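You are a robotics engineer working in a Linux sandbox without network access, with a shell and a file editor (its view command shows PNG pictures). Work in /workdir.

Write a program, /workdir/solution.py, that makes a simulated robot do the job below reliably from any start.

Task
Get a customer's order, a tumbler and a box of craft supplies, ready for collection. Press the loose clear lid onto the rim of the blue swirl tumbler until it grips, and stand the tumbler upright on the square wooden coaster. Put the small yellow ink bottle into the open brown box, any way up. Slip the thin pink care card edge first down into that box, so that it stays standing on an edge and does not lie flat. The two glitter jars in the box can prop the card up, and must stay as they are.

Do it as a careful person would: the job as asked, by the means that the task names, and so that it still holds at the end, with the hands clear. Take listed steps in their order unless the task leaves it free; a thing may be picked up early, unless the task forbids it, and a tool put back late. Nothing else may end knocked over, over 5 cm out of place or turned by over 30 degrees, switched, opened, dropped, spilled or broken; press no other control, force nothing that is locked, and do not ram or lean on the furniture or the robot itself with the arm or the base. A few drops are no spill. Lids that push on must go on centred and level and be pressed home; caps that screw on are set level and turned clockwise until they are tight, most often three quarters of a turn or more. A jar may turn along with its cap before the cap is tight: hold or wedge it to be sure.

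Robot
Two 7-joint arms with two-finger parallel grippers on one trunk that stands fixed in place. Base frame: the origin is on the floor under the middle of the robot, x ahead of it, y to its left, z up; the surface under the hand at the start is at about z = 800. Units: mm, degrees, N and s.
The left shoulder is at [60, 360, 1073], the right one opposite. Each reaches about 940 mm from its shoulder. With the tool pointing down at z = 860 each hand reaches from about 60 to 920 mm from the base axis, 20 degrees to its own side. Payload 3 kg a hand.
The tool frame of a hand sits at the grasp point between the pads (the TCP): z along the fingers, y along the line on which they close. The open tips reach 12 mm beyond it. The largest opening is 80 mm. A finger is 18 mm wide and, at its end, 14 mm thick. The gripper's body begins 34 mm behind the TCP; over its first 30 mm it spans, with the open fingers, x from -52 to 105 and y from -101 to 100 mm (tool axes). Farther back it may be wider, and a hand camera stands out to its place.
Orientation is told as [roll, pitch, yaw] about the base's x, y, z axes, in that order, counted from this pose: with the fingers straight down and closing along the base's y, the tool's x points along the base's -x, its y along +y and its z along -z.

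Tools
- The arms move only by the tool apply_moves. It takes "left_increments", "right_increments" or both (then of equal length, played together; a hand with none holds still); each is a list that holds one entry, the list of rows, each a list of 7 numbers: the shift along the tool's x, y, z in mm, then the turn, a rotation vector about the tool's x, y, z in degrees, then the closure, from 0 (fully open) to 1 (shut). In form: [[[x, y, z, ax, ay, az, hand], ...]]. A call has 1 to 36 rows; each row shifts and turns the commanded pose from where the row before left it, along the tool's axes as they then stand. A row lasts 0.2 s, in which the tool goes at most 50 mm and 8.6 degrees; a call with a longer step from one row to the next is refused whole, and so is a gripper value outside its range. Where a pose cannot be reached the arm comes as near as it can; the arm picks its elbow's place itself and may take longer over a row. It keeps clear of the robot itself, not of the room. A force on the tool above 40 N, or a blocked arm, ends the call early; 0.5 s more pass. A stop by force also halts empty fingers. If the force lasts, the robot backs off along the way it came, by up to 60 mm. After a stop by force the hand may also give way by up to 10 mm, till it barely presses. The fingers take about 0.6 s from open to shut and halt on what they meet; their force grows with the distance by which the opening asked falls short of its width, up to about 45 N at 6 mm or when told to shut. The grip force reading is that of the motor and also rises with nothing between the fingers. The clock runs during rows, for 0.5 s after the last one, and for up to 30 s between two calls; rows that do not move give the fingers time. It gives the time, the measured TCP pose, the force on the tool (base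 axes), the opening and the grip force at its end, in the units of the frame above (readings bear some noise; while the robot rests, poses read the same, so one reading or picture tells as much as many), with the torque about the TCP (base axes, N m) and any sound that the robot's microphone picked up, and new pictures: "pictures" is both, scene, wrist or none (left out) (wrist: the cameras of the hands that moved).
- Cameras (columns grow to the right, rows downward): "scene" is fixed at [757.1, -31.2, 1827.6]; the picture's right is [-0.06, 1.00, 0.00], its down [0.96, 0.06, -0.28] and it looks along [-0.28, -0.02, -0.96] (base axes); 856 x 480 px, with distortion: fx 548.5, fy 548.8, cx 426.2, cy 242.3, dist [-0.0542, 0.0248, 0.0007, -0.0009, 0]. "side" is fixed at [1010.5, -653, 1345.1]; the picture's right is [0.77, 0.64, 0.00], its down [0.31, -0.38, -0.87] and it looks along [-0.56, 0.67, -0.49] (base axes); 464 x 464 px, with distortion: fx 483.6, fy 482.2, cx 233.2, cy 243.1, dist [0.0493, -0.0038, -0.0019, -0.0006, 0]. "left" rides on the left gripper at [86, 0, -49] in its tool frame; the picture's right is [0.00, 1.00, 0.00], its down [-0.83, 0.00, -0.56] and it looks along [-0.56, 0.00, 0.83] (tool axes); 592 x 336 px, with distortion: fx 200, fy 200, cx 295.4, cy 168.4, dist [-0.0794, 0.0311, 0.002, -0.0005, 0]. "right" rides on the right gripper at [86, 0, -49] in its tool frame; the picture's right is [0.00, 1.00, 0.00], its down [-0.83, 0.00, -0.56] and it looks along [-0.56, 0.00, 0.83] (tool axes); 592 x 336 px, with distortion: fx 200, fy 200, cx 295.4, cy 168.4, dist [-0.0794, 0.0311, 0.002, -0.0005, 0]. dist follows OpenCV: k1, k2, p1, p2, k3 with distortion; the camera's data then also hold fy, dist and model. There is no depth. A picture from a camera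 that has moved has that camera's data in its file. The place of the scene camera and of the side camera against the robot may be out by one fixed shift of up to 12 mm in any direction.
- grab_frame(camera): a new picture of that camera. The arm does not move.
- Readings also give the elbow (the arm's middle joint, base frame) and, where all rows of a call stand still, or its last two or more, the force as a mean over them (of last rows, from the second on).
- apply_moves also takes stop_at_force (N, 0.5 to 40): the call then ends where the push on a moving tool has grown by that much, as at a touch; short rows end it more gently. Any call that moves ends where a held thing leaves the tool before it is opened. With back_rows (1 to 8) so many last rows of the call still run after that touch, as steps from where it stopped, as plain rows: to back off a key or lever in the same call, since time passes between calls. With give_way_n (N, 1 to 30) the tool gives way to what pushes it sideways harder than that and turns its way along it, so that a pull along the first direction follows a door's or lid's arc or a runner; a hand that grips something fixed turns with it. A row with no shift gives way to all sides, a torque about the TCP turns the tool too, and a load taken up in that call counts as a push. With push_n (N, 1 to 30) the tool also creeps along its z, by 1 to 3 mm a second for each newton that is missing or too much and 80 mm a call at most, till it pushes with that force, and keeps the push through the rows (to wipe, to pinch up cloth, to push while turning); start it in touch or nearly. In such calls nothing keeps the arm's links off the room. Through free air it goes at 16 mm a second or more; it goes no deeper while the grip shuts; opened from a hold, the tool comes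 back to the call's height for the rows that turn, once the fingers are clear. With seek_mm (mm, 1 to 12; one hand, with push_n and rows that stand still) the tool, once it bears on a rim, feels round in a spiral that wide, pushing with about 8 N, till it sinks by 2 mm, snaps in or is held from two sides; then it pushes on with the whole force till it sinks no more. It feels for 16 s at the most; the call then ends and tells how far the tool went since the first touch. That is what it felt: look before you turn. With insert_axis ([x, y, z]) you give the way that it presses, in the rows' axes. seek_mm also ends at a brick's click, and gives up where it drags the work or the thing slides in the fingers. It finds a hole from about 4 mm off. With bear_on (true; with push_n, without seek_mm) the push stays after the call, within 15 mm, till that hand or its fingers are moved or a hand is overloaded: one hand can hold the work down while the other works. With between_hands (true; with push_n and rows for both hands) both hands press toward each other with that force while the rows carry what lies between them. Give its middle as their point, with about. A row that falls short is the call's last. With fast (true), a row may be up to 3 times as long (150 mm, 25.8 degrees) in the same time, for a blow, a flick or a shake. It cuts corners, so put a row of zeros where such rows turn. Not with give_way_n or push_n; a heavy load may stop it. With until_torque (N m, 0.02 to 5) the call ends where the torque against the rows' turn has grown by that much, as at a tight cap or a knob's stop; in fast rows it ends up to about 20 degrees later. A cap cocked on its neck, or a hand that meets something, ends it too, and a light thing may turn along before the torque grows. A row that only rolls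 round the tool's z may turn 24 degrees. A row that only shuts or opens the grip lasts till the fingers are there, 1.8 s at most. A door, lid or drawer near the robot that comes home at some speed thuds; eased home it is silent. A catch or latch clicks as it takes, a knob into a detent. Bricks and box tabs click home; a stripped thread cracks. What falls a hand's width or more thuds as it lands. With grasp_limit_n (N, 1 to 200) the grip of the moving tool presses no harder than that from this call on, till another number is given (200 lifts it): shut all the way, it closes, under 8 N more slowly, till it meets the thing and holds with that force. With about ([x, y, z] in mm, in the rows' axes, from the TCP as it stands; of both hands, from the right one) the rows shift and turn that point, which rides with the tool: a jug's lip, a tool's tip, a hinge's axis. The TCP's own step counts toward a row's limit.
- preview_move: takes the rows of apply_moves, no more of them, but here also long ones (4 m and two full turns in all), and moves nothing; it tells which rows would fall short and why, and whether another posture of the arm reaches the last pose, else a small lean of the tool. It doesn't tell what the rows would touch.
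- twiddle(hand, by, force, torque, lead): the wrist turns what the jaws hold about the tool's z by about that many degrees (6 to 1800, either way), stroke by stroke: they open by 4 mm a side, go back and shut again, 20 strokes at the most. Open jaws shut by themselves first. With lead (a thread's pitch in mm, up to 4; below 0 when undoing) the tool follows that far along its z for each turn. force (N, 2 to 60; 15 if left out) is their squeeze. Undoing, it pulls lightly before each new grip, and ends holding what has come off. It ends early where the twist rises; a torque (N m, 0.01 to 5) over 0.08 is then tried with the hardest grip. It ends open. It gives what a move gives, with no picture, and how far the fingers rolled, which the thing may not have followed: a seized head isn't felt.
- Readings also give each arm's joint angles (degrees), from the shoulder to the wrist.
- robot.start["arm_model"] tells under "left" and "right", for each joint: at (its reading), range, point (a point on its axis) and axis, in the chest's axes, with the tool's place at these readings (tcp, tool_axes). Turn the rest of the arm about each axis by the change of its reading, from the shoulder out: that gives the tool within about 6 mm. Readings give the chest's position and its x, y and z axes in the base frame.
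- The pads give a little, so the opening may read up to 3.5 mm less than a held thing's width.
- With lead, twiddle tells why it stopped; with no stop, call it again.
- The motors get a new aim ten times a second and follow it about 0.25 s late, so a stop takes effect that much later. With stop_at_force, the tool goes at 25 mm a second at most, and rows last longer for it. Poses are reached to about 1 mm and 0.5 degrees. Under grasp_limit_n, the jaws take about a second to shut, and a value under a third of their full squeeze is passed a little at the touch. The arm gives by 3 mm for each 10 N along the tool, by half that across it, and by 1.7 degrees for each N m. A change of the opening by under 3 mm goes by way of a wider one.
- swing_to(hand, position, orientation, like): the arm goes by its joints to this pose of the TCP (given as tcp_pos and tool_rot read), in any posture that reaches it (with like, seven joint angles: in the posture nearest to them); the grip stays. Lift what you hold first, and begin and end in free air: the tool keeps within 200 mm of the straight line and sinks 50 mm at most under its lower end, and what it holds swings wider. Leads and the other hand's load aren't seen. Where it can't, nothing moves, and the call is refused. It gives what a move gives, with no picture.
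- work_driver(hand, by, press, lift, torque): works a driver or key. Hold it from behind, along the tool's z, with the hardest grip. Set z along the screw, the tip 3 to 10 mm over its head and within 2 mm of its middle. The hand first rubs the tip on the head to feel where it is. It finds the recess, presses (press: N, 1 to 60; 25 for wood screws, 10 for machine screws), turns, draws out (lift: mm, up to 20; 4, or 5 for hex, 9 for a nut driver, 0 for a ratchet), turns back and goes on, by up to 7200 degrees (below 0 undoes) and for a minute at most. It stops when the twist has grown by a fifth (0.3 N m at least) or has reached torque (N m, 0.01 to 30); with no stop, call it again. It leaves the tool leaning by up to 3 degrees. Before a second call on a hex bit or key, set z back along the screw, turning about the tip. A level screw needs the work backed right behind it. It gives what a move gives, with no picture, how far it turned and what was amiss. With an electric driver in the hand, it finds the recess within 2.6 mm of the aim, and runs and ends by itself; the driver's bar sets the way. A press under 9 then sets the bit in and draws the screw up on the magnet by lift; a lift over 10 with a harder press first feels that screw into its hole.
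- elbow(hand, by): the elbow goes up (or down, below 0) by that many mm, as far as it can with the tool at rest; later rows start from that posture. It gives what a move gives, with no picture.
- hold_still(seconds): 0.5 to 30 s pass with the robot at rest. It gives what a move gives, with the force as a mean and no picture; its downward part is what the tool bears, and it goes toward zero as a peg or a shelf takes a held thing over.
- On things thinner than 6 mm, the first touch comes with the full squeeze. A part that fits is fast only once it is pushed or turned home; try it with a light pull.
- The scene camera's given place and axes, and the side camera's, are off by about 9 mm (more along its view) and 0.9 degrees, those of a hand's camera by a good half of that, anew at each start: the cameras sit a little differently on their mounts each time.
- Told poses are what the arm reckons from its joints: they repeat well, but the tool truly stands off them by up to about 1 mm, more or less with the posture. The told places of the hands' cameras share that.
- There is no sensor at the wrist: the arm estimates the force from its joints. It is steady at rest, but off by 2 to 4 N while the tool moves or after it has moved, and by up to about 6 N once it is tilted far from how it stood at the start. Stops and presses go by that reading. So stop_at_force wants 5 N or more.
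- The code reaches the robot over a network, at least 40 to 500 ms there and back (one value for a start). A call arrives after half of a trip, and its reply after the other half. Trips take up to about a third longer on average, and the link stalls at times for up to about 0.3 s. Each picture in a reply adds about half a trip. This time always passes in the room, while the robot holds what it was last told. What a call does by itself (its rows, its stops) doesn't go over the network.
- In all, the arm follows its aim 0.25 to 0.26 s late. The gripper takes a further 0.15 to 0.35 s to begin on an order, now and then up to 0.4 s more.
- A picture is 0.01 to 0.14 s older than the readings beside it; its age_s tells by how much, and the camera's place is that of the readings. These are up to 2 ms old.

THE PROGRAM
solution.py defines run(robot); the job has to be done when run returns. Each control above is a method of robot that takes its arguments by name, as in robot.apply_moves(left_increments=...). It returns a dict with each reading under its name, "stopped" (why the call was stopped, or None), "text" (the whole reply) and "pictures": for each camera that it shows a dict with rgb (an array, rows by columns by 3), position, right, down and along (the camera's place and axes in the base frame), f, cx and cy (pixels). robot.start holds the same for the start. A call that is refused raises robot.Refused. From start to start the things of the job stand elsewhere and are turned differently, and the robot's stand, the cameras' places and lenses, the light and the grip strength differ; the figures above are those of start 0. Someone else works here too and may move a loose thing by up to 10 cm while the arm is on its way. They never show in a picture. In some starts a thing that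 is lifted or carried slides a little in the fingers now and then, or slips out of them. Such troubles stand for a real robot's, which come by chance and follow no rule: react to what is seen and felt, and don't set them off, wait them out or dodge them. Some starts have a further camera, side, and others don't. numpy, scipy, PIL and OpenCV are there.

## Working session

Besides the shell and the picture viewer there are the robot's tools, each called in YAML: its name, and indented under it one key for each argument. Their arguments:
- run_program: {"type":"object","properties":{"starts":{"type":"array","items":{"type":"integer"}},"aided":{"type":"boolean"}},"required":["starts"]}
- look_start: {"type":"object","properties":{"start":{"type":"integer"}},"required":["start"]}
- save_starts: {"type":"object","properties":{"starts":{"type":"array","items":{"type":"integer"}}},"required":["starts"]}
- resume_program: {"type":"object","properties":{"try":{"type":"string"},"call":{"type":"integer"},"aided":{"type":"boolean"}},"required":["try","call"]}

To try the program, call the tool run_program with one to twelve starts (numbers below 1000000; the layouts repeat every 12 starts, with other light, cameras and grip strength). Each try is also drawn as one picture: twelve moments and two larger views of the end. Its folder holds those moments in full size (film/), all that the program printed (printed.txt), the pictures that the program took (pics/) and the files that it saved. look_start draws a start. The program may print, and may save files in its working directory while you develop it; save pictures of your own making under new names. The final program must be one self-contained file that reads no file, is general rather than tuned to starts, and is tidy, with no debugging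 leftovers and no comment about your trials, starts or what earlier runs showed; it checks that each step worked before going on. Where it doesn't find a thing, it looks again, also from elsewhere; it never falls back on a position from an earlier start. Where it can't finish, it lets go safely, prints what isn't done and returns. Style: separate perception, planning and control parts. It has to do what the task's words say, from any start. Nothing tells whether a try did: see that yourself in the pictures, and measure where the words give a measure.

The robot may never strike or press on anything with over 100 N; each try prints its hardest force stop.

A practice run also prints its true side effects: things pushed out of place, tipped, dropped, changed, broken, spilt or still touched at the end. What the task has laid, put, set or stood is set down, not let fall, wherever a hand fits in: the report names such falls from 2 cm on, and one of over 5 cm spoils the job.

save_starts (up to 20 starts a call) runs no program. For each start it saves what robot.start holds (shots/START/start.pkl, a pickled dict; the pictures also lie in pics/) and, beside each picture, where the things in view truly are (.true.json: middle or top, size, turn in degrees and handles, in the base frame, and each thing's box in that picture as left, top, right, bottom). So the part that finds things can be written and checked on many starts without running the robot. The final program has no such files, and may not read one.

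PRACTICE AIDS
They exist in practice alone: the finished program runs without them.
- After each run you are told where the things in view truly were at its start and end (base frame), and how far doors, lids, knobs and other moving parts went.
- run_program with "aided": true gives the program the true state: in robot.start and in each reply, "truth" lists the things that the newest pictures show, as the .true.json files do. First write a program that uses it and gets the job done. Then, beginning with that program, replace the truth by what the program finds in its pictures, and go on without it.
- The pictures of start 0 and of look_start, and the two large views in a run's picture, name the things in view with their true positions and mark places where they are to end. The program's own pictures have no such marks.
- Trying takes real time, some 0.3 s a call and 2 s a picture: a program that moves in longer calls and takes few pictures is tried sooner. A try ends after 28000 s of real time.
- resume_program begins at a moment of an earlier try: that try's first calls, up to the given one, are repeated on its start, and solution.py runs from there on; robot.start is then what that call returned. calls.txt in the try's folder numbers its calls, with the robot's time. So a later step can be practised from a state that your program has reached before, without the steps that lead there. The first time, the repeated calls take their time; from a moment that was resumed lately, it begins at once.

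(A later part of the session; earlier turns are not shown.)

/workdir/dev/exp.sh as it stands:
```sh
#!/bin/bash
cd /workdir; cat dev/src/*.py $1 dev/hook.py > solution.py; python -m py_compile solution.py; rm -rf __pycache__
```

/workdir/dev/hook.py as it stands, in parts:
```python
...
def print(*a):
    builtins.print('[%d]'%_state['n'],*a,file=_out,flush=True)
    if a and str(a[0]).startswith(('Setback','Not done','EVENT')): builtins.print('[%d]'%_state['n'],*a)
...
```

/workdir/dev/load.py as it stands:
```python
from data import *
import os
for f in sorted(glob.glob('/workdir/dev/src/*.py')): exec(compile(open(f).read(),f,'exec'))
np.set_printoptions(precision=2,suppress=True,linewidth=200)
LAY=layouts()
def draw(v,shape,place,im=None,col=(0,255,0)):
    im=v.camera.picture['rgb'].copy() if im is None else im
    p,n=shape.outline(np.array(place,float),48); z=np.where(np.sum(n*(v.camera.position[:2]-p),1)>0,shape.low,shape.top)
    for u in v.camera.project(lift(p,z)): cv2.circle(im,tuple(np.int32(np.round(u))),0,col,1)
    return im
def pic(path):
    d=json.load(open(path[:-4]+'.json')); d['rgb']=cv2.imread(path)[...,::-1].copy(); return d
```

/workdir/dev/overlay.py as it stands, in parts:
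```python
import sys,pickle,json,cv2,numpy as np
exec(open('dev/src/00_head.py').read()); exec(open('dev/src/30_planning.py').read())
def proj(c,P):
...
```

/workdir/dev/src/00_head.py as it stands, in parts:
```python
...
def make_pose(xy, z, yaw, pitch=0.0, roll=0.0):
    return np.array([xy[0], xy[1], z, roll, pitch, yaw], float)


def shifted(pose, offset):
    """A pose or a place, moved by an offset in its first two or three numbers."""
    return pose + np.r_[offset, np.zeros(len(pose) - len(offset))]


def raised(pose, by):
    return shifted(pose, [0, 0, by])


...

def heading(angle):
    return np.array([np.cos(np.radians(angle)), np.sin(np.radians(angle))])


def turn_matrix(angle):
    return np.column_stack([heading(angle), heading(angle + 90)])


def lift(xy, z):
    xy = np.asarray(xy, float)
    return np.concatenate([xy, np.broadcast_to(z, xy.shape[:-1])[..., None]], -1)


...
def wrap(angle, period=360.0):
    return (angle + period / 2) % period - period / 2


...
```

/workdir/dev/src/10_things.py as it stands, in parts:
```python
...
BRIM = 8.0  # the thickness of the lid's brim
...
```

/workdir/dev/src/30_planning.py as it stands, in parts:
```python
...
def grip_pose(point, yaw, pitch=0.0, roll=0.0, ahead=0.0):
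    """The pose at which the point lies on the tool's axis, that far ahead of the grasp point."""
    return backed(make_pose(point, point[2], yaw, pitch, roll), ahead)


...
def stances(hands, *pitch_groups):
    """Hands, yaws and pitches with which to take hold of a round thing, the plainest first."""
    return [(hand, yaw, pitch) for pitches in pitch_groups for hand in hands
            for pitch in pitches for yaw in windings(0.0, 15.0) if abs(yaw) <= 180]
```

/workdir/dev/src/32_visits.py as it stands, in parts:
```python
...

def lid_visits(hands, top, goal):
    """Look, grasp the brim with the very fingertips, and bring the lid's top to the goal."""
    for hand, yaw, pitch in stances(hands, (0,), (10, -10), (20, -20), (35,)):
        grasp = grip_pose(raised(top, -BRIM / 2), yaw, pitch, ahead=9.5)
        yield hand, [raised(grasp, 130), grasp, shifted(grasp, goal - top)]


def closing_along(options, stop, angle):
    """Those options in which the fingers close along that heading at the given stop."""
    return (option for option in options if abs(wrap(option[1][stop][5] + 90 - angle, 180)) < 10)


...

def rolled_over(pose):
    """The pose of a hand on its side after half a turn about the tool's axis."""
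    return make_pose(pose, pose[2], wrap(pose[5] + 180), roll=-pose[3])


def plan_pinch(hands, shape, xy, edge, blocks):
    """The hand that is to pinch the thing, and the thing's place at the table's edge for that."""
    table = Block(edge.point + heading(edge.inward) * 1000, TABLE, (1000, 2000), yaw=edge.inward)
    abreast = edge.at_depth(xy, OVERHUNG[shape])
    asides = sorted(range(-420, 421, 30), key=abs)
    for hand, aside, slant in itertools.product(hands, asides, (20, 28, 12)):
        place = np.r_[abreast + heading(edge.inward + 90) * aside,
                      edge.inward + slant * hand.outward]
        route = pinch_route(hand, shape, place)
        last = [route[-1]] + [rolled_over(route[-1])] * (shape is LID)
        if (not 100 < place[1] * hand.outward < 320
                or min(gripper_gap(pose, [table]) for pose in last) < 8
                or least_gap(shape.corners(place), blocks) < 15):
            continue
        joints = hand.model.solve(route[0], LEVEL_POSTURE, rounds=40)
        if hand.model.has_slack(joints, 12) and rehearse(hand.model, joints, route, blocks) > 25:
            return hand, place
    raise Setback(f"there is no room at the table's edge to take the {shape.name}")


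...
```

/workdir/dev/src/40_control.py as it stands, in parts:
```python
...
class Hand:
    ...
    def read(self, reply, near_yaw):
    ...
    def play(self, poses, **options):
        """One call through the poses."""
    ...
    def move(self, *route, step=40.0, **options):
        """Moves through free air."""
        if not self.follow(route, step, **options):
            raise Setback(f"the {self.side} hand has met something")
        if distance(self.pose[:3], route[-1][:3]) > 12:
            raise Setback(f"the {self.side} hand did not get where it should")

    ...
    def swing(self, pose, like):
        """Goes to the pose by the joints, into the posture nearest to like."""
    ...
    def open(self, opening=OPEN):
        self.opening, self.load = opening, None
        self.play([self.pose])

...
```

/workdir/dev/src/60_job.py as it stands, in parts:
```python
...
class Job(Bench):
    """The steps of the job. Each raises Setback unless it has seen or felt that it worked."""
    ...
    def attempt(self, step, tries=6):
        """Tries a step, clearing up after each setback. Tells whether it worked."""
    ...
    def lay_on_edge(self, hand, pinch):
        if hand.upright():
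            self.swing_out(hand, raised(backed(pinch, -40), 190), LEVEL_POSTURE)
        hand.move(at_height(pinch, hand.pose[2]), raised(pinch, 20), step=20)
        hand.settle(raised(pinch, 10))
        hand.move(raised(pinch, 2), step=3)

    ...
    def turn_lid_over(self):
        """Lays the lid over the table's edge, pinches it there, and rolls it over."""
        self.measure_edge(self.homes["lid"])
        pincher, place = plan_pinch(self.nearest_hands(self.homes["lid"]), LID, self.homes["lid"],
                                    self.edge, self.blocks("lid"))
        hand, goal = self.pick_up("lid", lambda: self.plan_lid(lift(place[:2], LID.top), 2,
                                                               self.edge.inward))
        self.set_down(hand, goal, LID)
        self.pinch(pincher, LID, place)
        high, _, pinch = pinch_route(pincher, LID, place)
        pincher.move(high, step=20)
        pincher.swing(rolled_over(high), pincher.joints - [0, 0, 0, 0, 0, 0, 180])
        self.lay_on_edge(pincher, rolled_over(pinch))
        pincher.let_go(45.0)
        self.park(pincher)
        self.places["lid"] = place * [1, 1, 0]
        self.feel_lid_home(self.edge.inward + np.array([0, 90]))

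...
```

run_program:
  starts: [53,54,55]
  aided: true

```text
start 53: the program ran to its end; ended at 339 s after 250 calls; force stops 0; side effects: none; picture: runs/027_start53/film.png
truly, at the start (base frame, mm): blue swirl tumbler middle [620.0, -150.0, 908.0], turned -90.0 degrees; wooden coaster middle [589.0, -285.0, 806.0], turned -29.0 degrees; yellow ink bottle middle [620.0, 290.0, 843.0], turned 0.0 degrees; packing box middle [700.0, 50.0, 844.0], turned -90.0 degrees; care card middle [519.0, 203.0, 801.0], turned 141.0 degrees; gift carton top [700.0, 50.0, 804.0], turned -90.0 degrees; lid middle [700.0, 95.0, 887.0], turned -90.0 degrees; ink bottle cap middle [620.0, 290.0, 873.0], turned 0.0 degrees; lid middle [700.0, 5.0, 887.0], turned -90.0 degrees; tumbler lid middle [540.0, -50.0, 807.0], turned -90.0 degrees; ink bottle cap middle [765.0, -246.0, 873.0], turned -86.0 degrees; ink bottle cap middle [761.0, -301.0, 873.0], turned -71.0 degrees; glitter jar middle [700.0, 95.0, 847.0], turned -90.0 degrees; ink bottle cap middle [760.0, -358.0, 873.0], turned -70.0 degrees
truly, at the end (base frame, mm): blue swirl tumbler middle [620.0, -150.0, 908.0], turned -90.0 degrees; wooden coaster middle [589.0, -285.0, 806.0], turned -29.0 degrees; yellow ink bottle middle [702.0, 145.0, 847.0], turned 154.0 degrees; packing box middle [700.0, 50.0, 844.0], turned -90.0 degrees; care card middle [519.0, 203.0, 801.0], turned 141.0 degrees; gift carton top [700.0, 50.0, 804.0], turned -90.0 degrees; tumbler lid middle [620.0, -150.0, 1018.0], turned -83.0 degrees
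truly, parts that move: drive socket turns from 0 (shut) to 360 (open) degrees: 0 at the start, 0 to 0 on the way, 0 at the end; turner switch turns from -12 (shut) to 12 (open) degrees: -12 at the start, -12 to -12 on the way, -12 at the end
[69] EVENT staged drop lid 3.9 [ 620.3 -150.1 1063.9    0.1   13.     0.2]
[70] Setback: the lid has slipped out of the hand.
[91] Setback: the lid lay askew on the rim.
[198] EVENT staged drop bottle 3.0 [619.2 289.3 883.3   0.    0.2 -15.3]
[199] EVENT thud None
[199] Setback: the bottle has slipped out of the hand.

start 54: the program ran to its end; ended at 265 s after 184 calls; force stops 0; side effects: ink yellow/cap was dropped, not set down; picture: runs/027_start54/film.png
truly, at the start (base frame, mm): blue swirl tumbler middle [499.0, -282.0, 908.0], turned -44.0 degrees; wooden coaster middle [650.0, -321.0, 806.0], turned -19.0 degrees; yellow ink bottle middle [620.0, 240.0, 843.0], turned 0.0 degrees; packing box middle [700.0, 0.0, 844.0], turned -90.0 degrees; care card middle [508.0, 241.0, 801.0], turned 144.0 degrees; gift carton top [700.0, 0.0, 804.0], turned -90.0 degrees; lid middle [700.0, 45.0, 887.0], turned -90.0 degrees; ink bottle cap middle [620.0, 240.0, 873.0], turned 0.0 degrees; lid middle [700.0, -45.0, 887.0], turned -90.0 degrees; glitter jar middle [700.0, 45.0, 847.0], turned -90.0 degrees; glitter jar middle [700.0, -45.0, 847.0], turned -90.0 degrees; ink bottle cap middle [765.0, -296.0, 873.0], turned -86.0 degrees; ink bottle cap middle [761.0, -351.0, 873.0], turned -71.0 degrees
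truly, at the end (base frame, mm): blue swirl tumbler middle [499.0, -282.0, 908.0], turned -44.0 degrees; wooden coaster middle [650.0, -321.0, 806.0], turned -19.0 degrees; yellow ink bottle middle [704.0, 88.0, 847.0], turned 0.0 degrees; packing box middle [700.0, 0.0, 844.0], turned -90.0 degrees; care card middle [508.0, 241.0, 801.0], turned 144.0 degrees; gift carton top [700.0, 0.0, 804.0], turned -90.0 degrees; tumbler lid middle [499.0, -282.0, 1018.0], turned -79.0 degrees
truly, parts that move: turner switch turns from -12 (shut) to 12 (open) degrees: -12 at the start, -12 to -12 on the way, -12 at the end; drive socket turns from 0 (shut) to 360 (open) degrees: 0 at the start, 0 to 0 on the way, 0 at the end
[65] EVENT staged drop lid 4.3 [ 497.3 -281.3 1065.9   -0.4   12.9   -0.2]
[66] Setback: the lid has slipped out of the hand.
[90] Setback: the lid lay askew on the rim.
[174] EVENT staged drop bottle 2.9 [619.5 240.7 883.7   0.1  -0.1 -90.7]
[175] EVENT thud None
[175] Setback: the bottle has slipped out of the hand.

start 55: the program ran to its end; ended at 484 s after 296 calls; force stops 0; side effects: ink yellow/cap was dropped, not set down; picture: runs/027_start55/film.png
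truly, at the start (base frame, mm): blue swirl tumbler middle [592.0, -340.0, 908.0], turned -3.0 degrees; wooden coaster middle [714.0, -461.0, 806.0], turned -164.0 degrees; yellow ink bottle middle [670.0, 190.0, 843.0], turned 0.0 degrees; packing box middle [750.0, -50.0, 844.0], turned -90.0 degrees; care card middle [552.0, 242.0, 801.0], turned -30.0 degrees; gift carton top [750.0, -50.0, 804.0], turned -90.0 degrees; ink bottle cap middle [811.0, -401.0, 873.0], turned -71.0 degrees; ink bottle cap middle [811.0, -458.0, 873.0], turned -70.0 degrees; ink bottle cap middle [670.0, 190.0, 873.0], turned 0.0 degrees; ink bottle cap middle [815.0, -346.0, 873.0], turned -86.0 degrees; ink bottle cap middle [813.0, -519.0, 873.0], turned -89.0 degrees; lid middle [750.0, -5.0, 887.0], turned -90.0 degrees; tumbler lid middle [590.0, -150.0, 807.0], turned -90.0 degrees; teal ink bottle middle [811.0, -401.0, 843.0], turned -71.0 degrees
truly, at the end (base frame, mm): blue swirl tumbler middle [592.0, -340.0, 908.0], turned -3.0 degrees; wooden coaster middle [714.0, -461.0, 806.0], turned -164.0 degrees; yellow ink bottle middle [748.0, 44.0, 847.0], turned 0.0 degrees; packing box middle [750.0, -50.0, 844.0], turned -90.0 degrees; care card middle [552.0, 242.0, 801.0], turned -30.0 degrees; gift carton top [750.0, -50.0, 804.0], turned -90.0 degrees
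truly, parts that move: turner switch turns from -12 (shut) to 12 (open) degrees: -12 at the start, -12 to -12 on the way, -12 at the end; drive socket turns from 0 (shut) to 360 (open) degrees: 0 at the start, 0 to 0 on the way, 0 at the end
[67] EVENT staged drop lid 3.5 [ 589.3 -150.2  840.6    0.1   -0.3    0.3]
[68] EVENT thud None
[68] Setback: the lid has slipped out of the hand.
[78] Setback: the fingers did not meet the lid.
[142] Setback: the right arm cannot swing round: it found no way there; nothing moved.
[204] Setback: the right arm cannot swing round: it found no way there; nothing moved.
[204] Not done close_tumbler
[233] EVENT staged drop bottle 2.5 [671.3 190.5 884.8  -0.1   0.1 -89.3]
[234] EVENT thud None
[234] Setback: the bottle has slipped out of the hand.
```

```bash
cd /workdir && awk -F'[][]' '$2>=60 && $2<=160' runs/027_start55/trace.txt | cut -c1-190
```

```text
[67]       true lid [ 590. -150.  828.  -90.    0.]  in right [-0.6  0.2 12.6] w 73.9
[67] EVENT staged drop lid 3.5 [ 589.3 -150.2  840.6    0.1   -0.3    0.3]
[68]       true lid [ 581. -236.  807.  102.  180.] 
[68]        apply_moves stopped: None heard: thud
[68] EVENT thud None
[68] Setback: the lid has slipped out of the hand.
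[71]    at right [ 591.8 -340.2 1072.5    0.1    0.     0.2] [ -0.  -3.   2. 121.   0.  61.   2.]
[76]    at right [ 511.6 -340.1 1070.9   -0.4   -0.2    0.2] [  0. -16.   2. 137.   0.  60.   2.]
[78]    see tumbler glaze 1016.0 (array([ 591.1, -339.2,    0. ]), 'q 0.74', 'err', array([-0.9,  0.8]))
[78] Setback: the fingers did not meet the lid.
[81]    at right [ 750.5  -50.4 1047.3    0.2    0.3    0.5] [17. 44. 12. 58. -8. 80. 27.]
[83]    see box brown 888.0 (array([749.4, -50.2,  90.7]), 'q 1.00', 'err', array([-0.6, -0.2]))
[90]    pick lid 3 ('smoky', 815.0, array([ 576.2, -235.4,    0. ])) true [ 581. -236.  807.  102.  180.]
[91]    at right [ 576.5 -236.3 1065.6   -0.1   -0.     0.1] [  3.  -2.  11. 122.   0.  60.  13.]
[93]    see lid smoky 815.0 (array([ 577.7, -235.4,    0. ]), 'q 0.88', 'err', array([-3.3,  0.6]))
[94]    at right [ 577.8 -234.8  950.4   -0.2   -0.2  -45. ] [  2.   7.  12. 129.  -2.  44.  60.]
[96]    see lid smoky 815.0 (array([ 578. , -233.1,    0. ]), 'q 0.93', 'err', array([-3. ,  2.9]))
[105]       true lid [ 580. -236.  827.  102.  180.]  in right [-3.8 -0.4 13.4] w 63.3
[106]       true lid [ 593. -152.  834.  102.  179.]  in right [-3.7 -0.  12.8] w 63.3
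[106]    at right [ 590.4 -149.5  846.8    0.4    0.2  -45.1] [  8.  24.  13. 123.  -9.  33.  73.]
[107]       true lid [ 593. -151.  808.  102.  180.]  in right [-3.4  0.3 12.4] w 63.3
[107]        apply_moves stopped: stopped in row 11 (right hand): the force on the tool changed by as much as was asked; the commanded pose now lies on the row's line, as far along as the to
[110]    at right [ 592.  -149.8  960.9   -0.1   25.     0. ] [ 2. 26. 20. 98.  0. 80. 21.]
[112] edge Edge(point=array([ 500.8, -149.9]), inward=np.float64(0.5))
[113]    at right [ 589.6 -149.6  950.     0.    -0.1   90.1] [ -7.  14.  29. 122.  -9.  46. -62.]
[115]    see lid smoky 815.0 (array([ 592.7, -151. ,    0. ]), 'q 0.43', 'err', array([-0.3, -0. ]))
[128]       true lid [ 592. -152.  827.  103.  180.]  in right [ 0.8  0.7 13.1] w 61.9
[129]       true lid [ 511. -150.  833.  103.  179.]  in right [-0.  -0.5 12.9] w 61.6
[129]    at right [ 510.6 -150.   845.9    0.3    0.    90. ] [ -5.  17.  28. 137. -17.  29. -53.]
[130]       true lid [ 511. -151.  808.  103.  179.]  in right [ 0.8 -0.1 13.5] w 61.6
[130]        apply_moves stopped: stopped in row 10 (right hand): the force on the tool changed by as much as was asked; the commanded pose now lies on the row's line, as far along as the to
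[131]       true lid [ 512. -150.  807.  103.  180.]  in right [-0.1 -1.1 14.4] w 79.8
[133]    at right [ 435.6 -123.8 1049.9   -0.2    0.1   70.6] [ -5. -20.  35. 140.  13.  58. -49.]
[141]       true lid [ 513. -150.  848.  103.  179.]  in right [-1.3 -1.1 31.7] w 14.6
[142]       true lid [ 467. -134.  958.  103.  179.]  in right [-0.9  0.  31.7] w 14.6
[142] Setback: the right arm cannot swing round: it found no way there; nothing moved.
[143]       true lid [ 513. -150.  828.  103.  179.]  in right [-0.9 -1.  31.9] w 14.6
[144]       true lid [ 513. -150.  818.  103.  179.]  in right [-1.  -0.1 31.8] w 14.6
[145]       true lid [ 512. -151.  810.  103.  179.]  in right [-0.3 -0.9 31.5] w 14.6
[146]       true lid [ 513. -151.  807.  103.  180.]  in right [-0.7  2.  32.4] w 34.4
[150]    at right [ 749.6  -51.8 1046.4   -0.2    0.2    0.4] [18. 43. 11. 58. -8. 79. 27.]
[152]    see box brown 888.0 (array([749.4, -50.1,  90.7]), 'q 1.00', 'err', array([-0.6, -0.1]))
[153]    at right [ 511.7 -150.5  974.3   -0.1   -0.     0.4] [ 12.  -1.  13. 135.   0.  46.  24.]
[155]    see lid smoky 815.0 (array([ 512.7, -150.5,    0. ]), 'q 0.74', 'err', array([-0.3,  0.5]))
[156]    at right [ 511.4 -150.3  950.5    0.3   -0.1   -0.1] [ 12.   2.  13. 136.  -0.  42.  25.]
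[158]    see lid smoky 815.0 (array([ 508.5, -150.5,    0. ]), 'q 0.70', 'err', array([-4.5,  0.5]))
```

```bash
cd /workdir && awk -F'[][]' '$2>=196' runs/027_start53/trace.txt | cut -c1-190
```

```text
[198]       true bottle [620. 289. 863.   0.   0.]  in left [-0.9 -0.1 20.3] w 21.7
[198] EVENT staged drop bottle 3.0 [619.2 289.3 883.3   0.    0.2 -15.3]
[199]       true bottle [647. 238. 843.  35.   0.] 
[199]        apply_moves stopped: None heard: thud
[199] EVENT thud None
[199] Setback: the bottle has slipped out of the hand.
[202]    at left [ 699.9   50.1 1048.    -0.1   -0.    -0.6] [27. 31. -2. 78.  1. 71. 25.]
[204]    see box brown 888.0 (array([700. ,  49.6,  89.3]), 'q 1.00', 'err', array([-0. , -0.4]))
[205]    at left [ 761.4  109.3 1048.    -0.1   -0.    -0.5] [21. 39. -3. 64.  2. 76. 18.]
[210]    at right [ 704.    -9.6 1039.     0.   -20.2   -0.5] [ 14.  27.  19.  92. -26.  47.  46.]
[219]    pick bottle 3 ('dark', 870.0, array([649.9, 243.1,  -0. ])) true [647. 238. 843.  35.   0.]
[220]    at left [ 649.9  243.4 1029.8    0.     0.2   -0.1] [ 18.  11.  -7. 110.   2.  59.  10.]
[222]    see bottle dark 870.0 (array([646.5, 238. ,  -0. ]), 'q 1.00', 'err', array([-0.5, -0. ]))
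[223]    at left [647.  238.4 964.1   0.3   0.2 -30.1] [ 16.  16.  -4. 114.   1.  50. -19.]
[225]    see bottle dark 870.0 (array([646.7, 238.7,   0. ]), 'q 0.78', 'err', array([-0.3,  0.7]))
[238]       true bottle [647. 238. 863.  35.   1.]  in left [-0.6 -0.3 21.3] w 21.1
[239]       true bottle [701. 145. 962. 154.   1.]  in left [-0.9 -0.3 21.6] w 21.1
[239]    at left [700.6 144.1 983.6  -0.3  -0.   88.8] [ 33.  28. -17.  94.   9.  59. 102.]
[241]    refit box [-0.7 -1.1 -0.1] q 0.72 shown 0.40 borne 1.00 err [-0.7 -1.5]
[242]       true bottle [701. 145. 957. 154.   1.]  in left [-0.8 -0.5 20.3] w 21.1
[243]       true bottle [701. 145. 847. 154.   1.]  in left [-0.1  0.1 21.3] w 21.1
[243]        apply_moves stopped: stopped in row 24 (left hand): the force on the tool changed by as much as was asked; the commanded pose now lies on the row's line, as far along as the too
[243] bottle height 0.2999999999999545
[246]    at left [ 700.7   49.3 1048.     0.     0.2   -0.4] [28. 31. -2. 78.  1. 71. 25.]
[248]    see box brown 888.0 (array([699.9,  49.4,  89.4]), 'q 1.00', 'err', array([-0.1, -0.6]))
[250] END {'tumbler': array([ 620., -150.,  908.,  -90.,    0.]), 'coaster': array([ 589., -285.,  806.,  -29.,    0.]), 'bottle': array([702., 145., 847., 154.,   0.]), 'box': array([700., 
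```

```bash
cd /workdir/dev && python - <<'E'
import re
p='src/00_head.py'; s=open(p).read()
s=s.replace('''def heading(angle):''','''def rolled(pose, by):
    """The pose turned by that much about the tool's own axis."""
    return np.r_[pose[:3], turn_matrix(-by) @ pose[3:5], pose[5] + by]


def heading(angle):''')
open(p,'w').write(s)
p='src/32_visits.py'; s=open(p).read()
s=s.replace('''def rolled_over(pose):
    """The pose of a hand on its side after half a turn about the tool's axis."""
    return make_pose(pose, pose[2], wrap(pose[5] + 180), roll=-pose[3])


''','')
s=s.replace("[rolled_over(route[-1])]","[rolled(route[-1], 180)]")
open(p,'w').write(s)
p='src/60_job.py'; s=open(p).read()
s=s.replace('''        pincher.move(high, step=20)
        pincher.swing(rolled_over(high), pincher.joints - [0, 0, 0, 0, 0, 0, 180])
        self.lay_on_edge(pincher, rolled_over(pinch))
''','''        half_turn = -180 * pincher.outward
        pincher.move(high, step=20)
        pincher.play([rolled(pincher.pose, by) for by in np.linspace(0, half_turn, 24)])
        self.lay_on_edge(pincher, rolled(pinch, half_turn))
''')
open(p,'w').write(s)
E
grep -n "rolled" src/*.py; sed -n 138,146p ../runs/027_start55/calls.txt | cut -c1-250; ./exp.sh dev/e2.py
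```

```text
src/00_head.py:71:def rolled(pose, by):
src/32_visits.py:144:        last = [route[-1]] + [rolled(route[-1], 180)] * (shape is LID)
src/60_job.py:176:        pincher.play([rolled(pincher.pose, by) for by in np.linspace(0, half_turn, 24)])
src/60_job.py:177:        self.lay_on_edge(pincher, rolled(pinch, half_turn))
138 219.0 s apply_moves
139 220.5 s apply_moves
140 221.7 s apply_moves
141 223.3 s apply_moves
142 225.5 s apply_moves
143 228.5 s apply_moves
144 229.4 s apply_moves
145 230.8 s apply_moves
146 232.2 s apply_moves
```

run_program:
  starts: [55]
  aided: true

```text
start 55: the program ran to its end; ended at 310 s after 191 calls; force stops 0; side effects: none; picture: runs/028_start55/film.png
truly, at the start (base frame, mm): blue swirl tumbler middle [592.0, -340.0, 908.0], turned -3.0 degrees; wooden coaster middle [714.0, -461.0, 806.0], turned -164.0 degrees; yellow ink bottle middle [670.0, 190.0, 843.0], turned 0.0 degrees; packing box middle [750.0, -50.0, 844.0], turned -90.0 degrees; care card middle [552.0, 242.0, 801.0], turned -30.0 degrees; gift carton top [750.0, -50.0, 804.0], turned -90.0 degrees; ink bottle cap middle [811.0, -401.0, 873.0], turned -71.0 degrees; ink bottle cap middle [811.0, -458.0, 873.0], turned -70.0 degrees; ink bottle cap middle [670.0, 190.0, 873.0], turned 0.0 degrees; ink bottle cap middle [815.0, -346.0, 873.0], turned -86.0 degrees; ink bottle cap middle [813.0, -519.0, 873.0], turned -89.0 degrees; lid middle [750.0, -5.0, 887.0], turned -90.0 degrees; tumbler lid middle [590.0, -150.0, 807.0], turned -90.0 degrees; teal ink bottle middle [811.0, -401.0, 843.0], turned -71.0 degrees
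truly, at the end (base frame, mm): blue swirl tumbler middle [592.0, -340.0, 908.0], turned -3.0 degrees; wooden coaster middle [714.0, -461.0, 806.0], turned -164.0 degrees; yellow ink bottle middle [750.0, 46.0, 847.0], turned 0.0 degrees; packing box middle [750.0, -50.0, 844.0], turned -90.0 degrees; care card middle [552.0, 242.0, 801.0], turned -30.0 degrees; gift carton top [750.0, -50.0, 804.0], turned -90.0 degrees
truly, parts that move: turner switch turns from -12 (shut) to 12 (open) degrees: -12 at the start, -12 to -12 on the way, -12 at the end; drive socket turns from 0 (shut) to 360 (open) degrees: 0 at the start, 0 to 0 on the way, 0 at the end
[64] EVENT staged drop lid 3.5 [ 590.4 -150.2  840.     0.4    0.1   -0. ]
[65] EVENT thud None
[65] Setback: the lid has slipped out of the hand.
[75] Setback: the fingers did not meet the lid.
[98] Setback: no way to reach the place was found.
[108] Setback: no way to reach the place was found.
[108] Not done close_tumbler
[132] EVENT staged drop bottle 2.5 [671.3 189.7 884.7  -0.3   0.1 -89.5]
[133] EVENT thud None
[133] Setback: the bottle has slipped out of the hand.
```

```bash
cd /workdir && awk -F'[][]' '$2>=62 && $2<=112' runs/028_start55/trace.txt | cut -c1-190;  awk -F'[][]' '$2>=130' runs/028_start55/trace.txt | grep -v "at \(left\|right\)" | cut -c1-190
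```

```text
[64]       true lid [ 590. -150.  828.  -90.    0.]  in right [ 0.4  0.1 12. ] w 73.9
[64] EVENT staged drop lid 3.5 [ 590.4 -150.2  840.     0.4    0.1   -0. ]
[65]       true lid [ 564. -275.  811.  131.  176.] 
[65]        apply_moves stopped: None heard: thud
[65] EVENT thud None
[65] Setback: the lid has slipped out of the hand.
[66]       true lid [ 564. -274.  807.  130.  180.] 
[68]    at right [ 592.4 -339.8 1072.1    0.3    0.1   -0. ] [ -0.  -2.   2. 121.   0.  61.   2.]
[73]    at right [ 511.1 -339.7 1071.     0.1    0.1   -0. ] [ -0. -16.   2. 136.   1.  60.   2.]
[75]    see tumbler glaze 1016.0 (array([ 591.4, -339.9,    0. ]), 'q 0.73', 'err', array([-0.6,  0.1]))
[75] Setback: the fingers did not meet the lid.
[78]    at right [ 749.7  -50.5 1049.7   -0.1   -0.1    0.3] [18. 43. 12. 58. -8. 79. 27.]
[80]    see box brown 888.0 (array([749.9, -50.7,  90.4]), 'q 1.00', 'err', array([-0.1, -0.7]))
[87]    pick lid 3 False true [ 564. -274.  807.  130.  180.]
[88]    at right [ 589.9 -279.7 1099.5   -0.2    0.2   -0.2] [  0.  -3.   8. 118.   0.  65.   9.]
[90]    pick lid 4 False true [ 564. -274.  807.  130.  180.]
[91]    at right [ 589.8 -398.8 1100.1    0.     0.    -0.1] [ -5.  -4.   1. 119.   0.  65.  -4.]
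[93]    pick lid 5 ('smoky', 815.0, array([ 563.7, -275.8,    0. ])) true [ 564. -274.  807.  130.  180.]
[94]    at right [ 563.4 -275.5 1064.9    0.     0.    -0.1] [  1.  -6.   8. 126.   1.  60.   9.]
[96]    see lid smoky 815.0 (array([ 564.3, -274.3,    0. ]), 'q 0.84', 'err', array([ 0.3, -0.3]))
[98] Setback: no way to reach the place was found.
[101]    at right [ 748.1  -49.3 1048.6    0.     0.     0.7] [16. 43. 14. 59. -9. 79. 27.]
[103]    see box brown 888.0 (array([750. , -50.4,  90.4]), 'q 1.00', 'err', array([-0. , -0.4]))
[104]    at right [ 564.3 -273.8 1065.     0.2   -0.2   -0.1] [  0.  -6.   9. 126.   1.  59.   9.]
[106]    see lid smoky 815.0 (array([ 564.4, -274.5,    0. ]), 'q 0.80', 'err', array([ 0.4, -0.5]))
[108] Setback: no way to reach the place was found.
[108] Not done close_tumbler
[111]    at right [ 750.   -50.6 1048.1    0.     0.3    0.4] [ 16.  44.  15.  57. -10.  80.  28.]
[132]       true bottle [671. 190. 864.   0.   1.]  in left [ 0.3 -0.2 20.7] w 21.6
[132] EVENT staged drop bottle 2.5 [671.3 189.7 884.7  -0.3   0.1 -89.5]
[133]       true bottle [716. 103. 843.   0.   0.] 
[133]        apply_moves stopped: None heard: thud
[133] EVENT thud None
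[133] Setback: the bottle has slipped out of the hand.
[140]    see box brown 888.0 (array([749.9, -50.4,  90.4]), 'q 0.97', 'err', array([-0.1, -0.4]))
[157]    pick bottle 3 ('dark', 870.0, array([716.5, 107.7,  -0. ])) true [716. 103. 843.   0.   0.]
[160]    see bottle dark 870.0 (array([715.8, 103.5,   0. ]), 'q 0.56', 'err', array([-0.2,  0.5]))
[163]    see bottle dark 870.0 (array([714.5, 101.6,  -0. ]), 'q 0.74', 'err', array([-1.5, -1.4]))
[174]       true bottle [715. 103. 843.   0.   2.]  in left [ 1.7  0.1 22. ] w 21.6
[176]       true bottle [715. 102. 863.   0.   2.]  in left [ 0.8  0.4 20.9] w 21.6
[177]       true bottle [750.  45. 963.  -1.   2.]  in left [ 0.7  0.6 21.7] w 21.6
[179]    refit box [ 0.6  0.2 -0.5] q 0.87 shown 0.48 borne 1.00 err [ 0.5 -0.2]
[180]       true bottle [749.  45. 957.   0.   2.]  in left [ 1.1 -0.3 21.3] w 21.6
[181]       true bottle [749.  45. 847.   0.   1.]  in left [ 1.7 -0.2 21.8] w 21.6
[181]        apply_moves stopped: stopped in row 24 (left hand): the force on the tool changed by as much as was asked; the commanded pose now lies on the row's line, as far along as the too
[181] bottle height 0.7999999999999545
[189]    see box brown 888.0 (array([749.9, -50.4,  90.4]), 'q 1.00', 'err', array([-0.1, -0.4]))
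[191] END {'tumbler': array([ 592., -340.,  908.,   -3.,    0.]), 'coaster': array([ 714., -461.,  806., -164.,    0.]), 'bottle': array([750.,  46., 847.,   0.,   0.]), 'box': array([750., 
```

```bash
cd /workdir/dev && python - <<'E'
p='src/32_visits.py'; s=open(p).read()
old=s[s.index('def lid_visits'):s.index('def closing_along')]
new='''def lid_visits(hands, top, goal):
    """Look, grasp the brim with the very fingertips, and bring the lid's top to the goal. As a
    last resort the grasp is off the middle, which keeps the hand farther from a neighbour."""
    centred = stances(hands, (0,), (10, -10), (20, -20), (35,))
    for off, ways in ((0, centred), (7, stances(hands, (-20,)))):
        for hand, yaw, pitch in ways:
            grasp = grip_pose(top - lift(off * heading(yaw), BRIM / 2), yaw, pitch, ahead=9.5)
            yield hand, [raised(grasp, 130), grasp, shifted(grasp, goal - top)]


'''
s=s.replace(old,new); open(p,'w').write(s)
E
cat > e3.py <<'E'

# ---- experiment: one step from a resumed state ----
def run(robot):
    if 'arm_model' not in robot.start:
        print('EVENT no arm model', list(robot.start))
        robot.start['arm_model']=pickle.load(open('/workdir/shots/0/start.pkl','rb'))['arm_model']
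    job=Job(robot)
    for h in job.hands: h.open()
    if job.attempt(job.look_round):
        for step in STEPS:
            if not job.attempt(getattr(job,step)): print('Not done',step)
    job.attempt(job.finish)
STEPS=['close_tumbler']
E
./exp.sh dev/e3.py
```

```text
(no output)
```

resume_program:
  try: "027_start55"
  call: 70
  aided: true

```text
start 55: the program ran to its end; ended at 457 s after 199 calls; force stops 0; side effects: none; picture: runs/029_start55/film.png
truly, at the start (base frame, mm): blue swirl tumbler middle [592.0, -340.0, 908.0], turned -3.0 degrees; wooden coaster middle [714.0, -461.0, 806.0], turned -164.0 degrees; yellow ink bottle middle [670.0, 190.0, 843.0], turned 0.0 degrees; packing box middle [750.0, -50.0, 844.0], turned -90.0 degrees; care card middle [552.0, 242.0, 801.0], turned -30.0 degrees; gift carton top [750.0, -50.0, 804.0], turned -90.0 degrees; ink bottle cap middle [811.0, -401.0, 873.0], turned -71.0 degrees; ink bottle cap middle [811.0, -458.0, 873.0], turned -70.0 degrees; ink bottle cap middle [670.0, 190.0, 873.0], turned 0.0 degrees; ink bottle cap middle [815.0, -346.0, 873.0], turned -86.0 degrees; ink bottle cap middle [813.0, -519.0, 873.0], turned -89.0 degrees; lid middle [750.0, -5.0, 887.0], turned -90.0 degrees; tumbler lid middle [590.0, -150.0, 807.0], turned -90.0 degrees; teal ink bottle middle [811.0, -401.0, 843.0], turned -71.0 degrees
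truly, at the end (base frame, mm): blue swirl tumbler middle [592.0, -340.0, 908.0], turned -3.0 degrees; wooden coaster middle [714.0, -461.0, 806.0], turned -164.0 degrees; yellow ink bottle middle [670.0, 190.0, 843.0], turned 0.0 degrees; packing box middle [750.0, -50.0, 844.0], turned -90.0 degrees; care card middle [552.0, 242.0, 801.0], turned -30.0 degrees; gift carton top [750.0, -50.0, 804.0], turned -90.0 degrees; tumbler lid middle [592.0, -340.0, 1018.0], turned -139.0 degrees
truly, parts that move: turner switch turns from -12 (shut) to 12 (open) degrees: -12 at the start, -12 to -12 on the way, -12 at the end; drive socket turns from 0 (shut) to 360 (open) degrees: 0 at the start, 0 to 0 on the way, 0 at the end
[65] Setback: the lid is not held by its brim.
```

```bash
cd /workdir && awk -F'[][]' '$2>=95 && $2<=165' runs/029_start55/trace.txt | cut -c1-170 | grep -v "stopped: stopped in row"
```

```text
[95]       true lid [ 582. -236.  833.  102.  180.]  in right [-3.8  0.4 13. ] w 63.3
[95]    at right [ 579.  -233.6  846.     0.     0.1  -44.9] [-10.  21.  23. 130. -16.  31.  70.]
[96]       true lid [ 582. -237.  808.  102.  180.]  in right [-4.1 -0.1 12.4] w 63.3
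[99]    at right [ 589.2 -232.7 1080.1   -0.3   25.    -0.9] [-11.  16.  26.  95.  -0.  94.  16.]
[101] edge Edge(point=array([ 500.4, -232.5]), inward=np.float64(0.5))
[105]    at left [ 578.3 -231.6  949.2    0.   -10.   -90. ] [ 34.  49.  20.  67. -10.  59. -38.]
[107]    see lid smoky 815.0 (array([ 582.7, -233.1,    0. ]), 'q 0.82', 'err', array([0.7, 3.9]))
[118]       true lid [ 582. -237.  825.  103.  180.]  in left [-2.7 -0.1 15.1] w 61.3
[119]       true lid [ 510. -207.  832.  103.  179.]  in left [-2.1 -0.9 14.7] w 61.3
[119]    at left [ 510.9 -202.3  846.1    0.1  -10.2  -90.4] [ 33.  45.  20.  92. -11.  38. -35.]
[120]       true lid [ 511. -207.  808.  103.  179.]  in left [-2.9 -0.2 14.6] w 61.3
[125]    at right [ 435.3 -178.5 1050.2    0.1   -0.1   70.4] [ 22. -21.   4. 144.   2.  57. -46.]
[132]       true lid [ 511. -207.  847.  103.  179.]  in right [ 2.5  0.  31. ] w 14.6
[133]       true lid [ 463. -190.  958.  103.  180.]  in right [ 2.9 -0.3 30.4] w 14.6
[134]       true lid [ 465. -185.  958. -142.    0.]  in right [ 2.4  0.4 30.4] w 14.6
[135]       true lid [ 512. -202.  827. -142.    0.]  in right [ 2.5 -0.2 30.7] w 14.6
[136]       true lid [ 513. -202.  818. -142.    0.]  in right [ 1.8  0.3 30.4] w 14.6
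[138]       true lid [ 513. -202.  809. -142.    0.]  in right [ 2.8  0.  30.4] w 14.6
[139]       true lid [ 513. -202.  807. -142.    0.]  in right [ 3.2 -2.6 30.4] w 44.5
[143]    at left [ 510.1 -202.6  860.6    0.   -10.1  -89.9] [ 32.  43.  21.  92. -12.  40. -34.]
[150]       true lid [ 510. -203.  808. -142.    0.]  in left [ 1.3 -0.3 11.8] w 72.2
[152]       true lid [ 510. -203.  828. -142.    0.]  in left [ 1.6 -0.6 12. ] w 72.2
[153]       true lid [ 577. -232.  833. -142.    0.]  in left [ 2.1 -0.7 12.5] w 72.2
[153]    at left [ 577.7 -231.9  845.7    0.   -10.   -89.9] [ 34.  58.  20.  68. -13.  50. -38.]
[154]       true lid [ 578. -232.  808. -142.    0.]  in left [ 1.5  0.  11.8] w 72.2
[155]       true lid [ 575. -230.  807. -139.    0.]  in left [ 3.6 -3.  12.4] w 80.1
[160]    at right [ 590.7 -339.2 1126.8   -0.2    0.3   -0.1] [  2.  -5.   1. 116.  -0.  69.   2.]
[162]    see tumbler black 1017.0 (array([ 591.6, -340. ,    0. ]), 'q 1.00', 'err', array([-0.4,  0. ]))
[163]    at right [ 592.1 -340.4 1075.6    0.2    0.   -44.9] [  0.  -3.   2. 121.   0.  61.  47.]
[165]    see tumbler black 1017.0 (array([ 591.6, -340.3,    0. ]), 'q 1.00', 'err', array([-0.4, -0.3]))
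```

resume_program:
  try: "028_start55"
  call: 67
  aided: true

```text
start 55: the program ran to its end; ended at 363 s after 154 calls; force stops 0; side effects: none; picture: runs/030_start55/film.png
truly, at the start (base frame, mm): blue swirl tumbler middle [592.0, -340.0, 908.0], turned -3.0 degrees; wooden coaster middle [714.0, -461.0, 806.0], turned -164.0 degrees; yellow ink bottle middle [670.0, 190.0, 843.0], turned 0.0 degrees; packing box middle [750.0, -50.0, 844.0], turned -90.0 degrees; care card middle [552.0, 242.0, 801.0], turned -30.0 degrees; gift carton top [750.0, -50.0, 804.0], turned -90.0 degrees; ink bottle cap middle [811.0, -401.0, 873.0], turned -71.0 degrees; ink bottle cap middle [811.0, -458.0, 873.0], turned -70.0 degrees; ink bottle cap middle [670.0, 190.0, 873.0], turned 0.0 degrees; ink bottle cap middle [815.0, -346.0, 873.0], turned -86.0 degrees; ink bottle cap middle [813.0, -519.0, 873.0], turned -89.0 degrees; lid middle [750.0, -5.0, 887.0], turned -90.0 degrees; tumbler lid middle [590.0, -150.0, 807.0], turned -90.0 degrees; teal ink bottle middle [811.0, -401.0, 843.0], turned -71.0 degrees
truly, at the end (base frame, mm): blue swirl tumbler middle [592.0, -340.0, 908.0], turned -3.0 degrees; wooden coaster middle [714.0, -461.0, 806.0], turned -164.0 degrees; yellow ink bottle middle [670.0, 190.0, 843.0], turned 0.0 degrees; packing box middle [750.0, -50.0, 844.0], turned -90.0 degrees; care card middle [552.0, 242.0, 801.0], turned -30.0 degrees; gift carton top [750.0, -50.0, 804.0], turned -90.0 degrees
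truly, parts that move: turner switch turns from -12 (shut) to 12 (open) degrees: -12 at the start, -12 to -12 on the way, -12 at the end; drive socket turns from 0 (shut) to 360 (open) degrees: 0 at the start, 0 to 0 on the way, 0 at the end
[85] Setback: no way to reach the place was found.
[98] Setback: no way to reach the place was found.
[111] Setback: no way to reach the place was found.
[124] Setback: no way to reach the place was found.
[137] Setback: no way to reach the place was found.
[150] Setback: no way to reach the place was found.
[150] Not done close_tumbler
```

```bash
cd /workdir && awk -F'[][]' '$2<=90' runs/030_start55/trace.txt | cut -c1-170 | grep -v "stopped: stopped in row" | tail -32; cat dev/data.py; cat dev/t_plan1.py
```

```text
[18]    see tumbler black 1017.0 (array([ 592.3, -344.2,    0. ]), 'q 1.00', 'err', array([ 0.3, -4.2]))
[19]    at right [ 592.5 -343.5 1060.4    0.     0.2  165.2] [   4.   -2.   -2.  123.   -0.   59. -163.]
[21]    see tumbler black 1017.0 (array([ 595.3, -338.4,    0. ]), 'q 1.00', 'err', array([3.3, 1.6]))
[24]    at left [ 537.   237.5 1059.6    0.     0.1    0. ] [ -3.  -9.  17. 130.   3.  58.  12.]
[26]    see card pink 802.0 (array([552.5, 239.5, 149.7]), 'q 1.00', 'err', array([ 0.5, -2.5]))
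[27]    at left [552.1 240.1 960.3   0.2   0.   45.1] [ -5.   2.  19. 134.  -1.  44.  60.]
[29]    see card pink 802.0 (array([553.8, 240.4, 149.7]), 'q 1.00', 'err', array([ 1.8, -1.6]))
[30]    at left [554.7 240.7 959.9   0.    0.1 -60. ] [ -5.   2.  19. 134.  -1.  44. -46.]
[32]    see card pink 802.0 (array([552. , 241.3, 149.6]), 'q 1.00', 'err', array([-0. , -0.7]))
[33]    at left [ 551.6  241.1  959.6    0.     0.2 -165.1] [  -5.    2.   19.  134.   -1.   44. -151.]
[35]    see card pink 802.0 (array([553.3, 242.5, 149.6]), 'q 0.94', 'err', array([1.3, 0.5]))
[39]    at right [ 748.   -45.1 1047.    -0.3   -0.1   -0.7] [  9.  46.  28.  58. -20.  81.  33.]
[41]    see box brown 888.0 (array([749.9, -50. ,  90.5]), 'q 1.00', 'err', array([-0.1,  0. ]))
[49]    pick lid 3 False true [ 564. -274.  807.  130.  180.]
[50]    at left [ 429.2  150.1 1099.5    0.2    0.4    0.1] [  8. -24.  20. 138.   9.  66.  22.]
[52]    pick lid 4 False true [ 564. -274.  807.  130.  180.]
[55]    at right [ 430.6 -200.  1100.5    0.     0.2   -0.1] [  7. -28.  15. 141.   8.  66.  17.]
[57]    pick lid 5 False true [ 564. -274.  807.  130.  180.]
[60]    at left [ 600.2  379.8 1099.1    0.     0.2  -60.1] [  9.  -2. -10. 117.  -1.  65. -62.]
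[62]    pick lid 6 False true [ 564. -274.  807.  130.  180.]
[65]    at right [ 600.2 -421.2 1099.7   -0.1   -0.2   59.7] [  7.  -2. -14. 116.  -0.  65. -66.]
[67]    pick lid 7 False true [ 564. -274.  807.  130.  180.]
[70]    at left [ 659.3   99.4 1098.6   -0.1   -0.1 -140.3] [  22.   18.    2.   90.   -1.   72. -116.]
[72]    pick lid 8 False true [ 564. -274.  807.  130.  180.]
[75]    at right [ 658.9 -218.5 1099.7    0.2   -0.3  140.2] [  19.   11.   -6.  100.    1.   69. -128.]
[78]    at right [ 564.1 -274.4 1064.2    0.2   -0.3   -0.1] [ 18.  -6.  -8. 126.  -1.  59.  10.]
[80]    see lid smoky 815.0 (array([ 563.6, -272.7,    0. ]), 'q 0.70', 'err', array([-0.4,  1.3]))
[81]    at right [ 591.5 -339.7 1126.6    0.2   -0.2   -0.1] [ 14.  -5. -11. 116.  -1.  69.   3.]
[83]    see tumbler black 1017.0 (array([ 591.8, -339.5,    0. ]), 'q 0.98', 'err', array([-0.2,  0.5]))
[85] Setback: no way to reach the place was found.
[88]    at right [ 748.8  -49.3 1047.3   -0.2    0.1    0.4] [24. 43.  0. 58. -0. 79. 24.]
[90]    see box brown 888.0 (array([750. , -49.9,  90.5]), 'q 1.00', 'err', array([-0. ,  0.1]))
import pickle,glob,cv2,numpy as np
def logs():
    for f in sorted(glob.glob('/workdir/runs/01[234]_start*/log.pkl')):
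        L=pickle.load(open(f,'rb'))
        for e in L: e['pic']['rgb']=cv2.imdecode(e['png'],1)
        yield int(f.split('start')[1].split('/')[0]),L
def montage(ims,cols,path='/workdir/dev/m.png',W=None):
    if W: ims=[cv2.resize(i,(W,int(i.shape[0]*W/i.shape[1])),interpolation=cv2.INTER_AREA if W<i.shape[1] else cv2.INTER_CUBIC) for i in ims]
    H=max(i.shape[0] for i in ims); W=max(i.shape[1] for i in ims)
    ims=[cv2.copyMakeBorder(i if i.ndim==3 else cv2.cvtColor(i,cv2.COLOR_GRAY2RGB),0,H-i.shape[0],0,W-i.shape[1],0) for i in ims]
    while len(ims)%cols: ims.append(np.zeros_like(ims[0]))
    cv2.imwrite(path,np.vstack([np.hstack(ims[i:i+cols]) for i in range(0,len(ims),cols)])[...,::-1])
import json
NAMES={'blue swirl tumbler':'tumbler','tumbler lid':'lid','wooden coaster':'coaster','yellow ink bottle':'bottle','packing box':'box','care card':'card'}
def layouts():
    out={}
    for s in range(20):
        d=out.setdefault(s%12,{})
        for f in glob.glob(f'/workdir/shots/{s}/pics/*.true.json'):
            for t in json.load(open(f))['things']:
                if t['name'] in NAMES: d[NAMES[t['name']]]=(*t['centre'][:2],t['yaw'])
    for d in out.values(): d['lid']=(d['box'][0]-160,d['box'][1]-100,0)
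    return out
def starts():
    for s in range(20): yield s,pickle.load(open(f'/workdir/shots/{s}/start.pkl','rb'))
from load import *
import time
class Fake:
    def __init__(s,k): s.start=pickle.load(open(f'/workdir/shots/{k}/start.pkl','rb'))
def put(h,p):
    for q in between(h.pose,p,60,20): h.joints=h.model.solve(q,h.joints,40)
    h.pose=p
def tr(name,f):
    t=time.time()
    try: h,st=f(); print('  ',name,h.side,' '.join(str(np.round(s).astype(int)) for s in st[-2:]),'%.1fs'%(time.time()-t))
    except Setback as e: print('  ',name,'FAIL',e,'%.1fs'%(time.time()-t))
for k in range(12):
    j=Job(Fake(k)); j.places={n:np.array(p,float) for n,p in LAY[k].items()}; P=j.places
    for h in j.hands: put(h,make_pose((420,450*h.outward),1200,0))
    print(k)
    for sh in (BOX,RIM,LID,COASTER,WALL,CAP,CARD):
        for turn,up in ((0,0),(45,100),(-45,100)):
            try:
                h,(p,)=choose(vantages(j.nearest_hands(P[sh.name]),sh,P[sh.name],turn,up),j.blocks())
                if p[4] and turn==0: print('   vantage',sh.name,h.side,p)
            except Setback: print('   no vantage',sh.name,turn)
    tr('lid',lambda:choose(lid_visits(j.nearest_hands(P['tumbler']),P['lid'],P['tumbler']),j.blocks(),wanted=12))
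    tr('tumb',lambda:choose(tumbler_visits(j.nearest_hands(P['coaster']),WALL,P['tumbler'],P['coaster']),j.blocks('tumbler'),wanted=15,last_hang=205))
```

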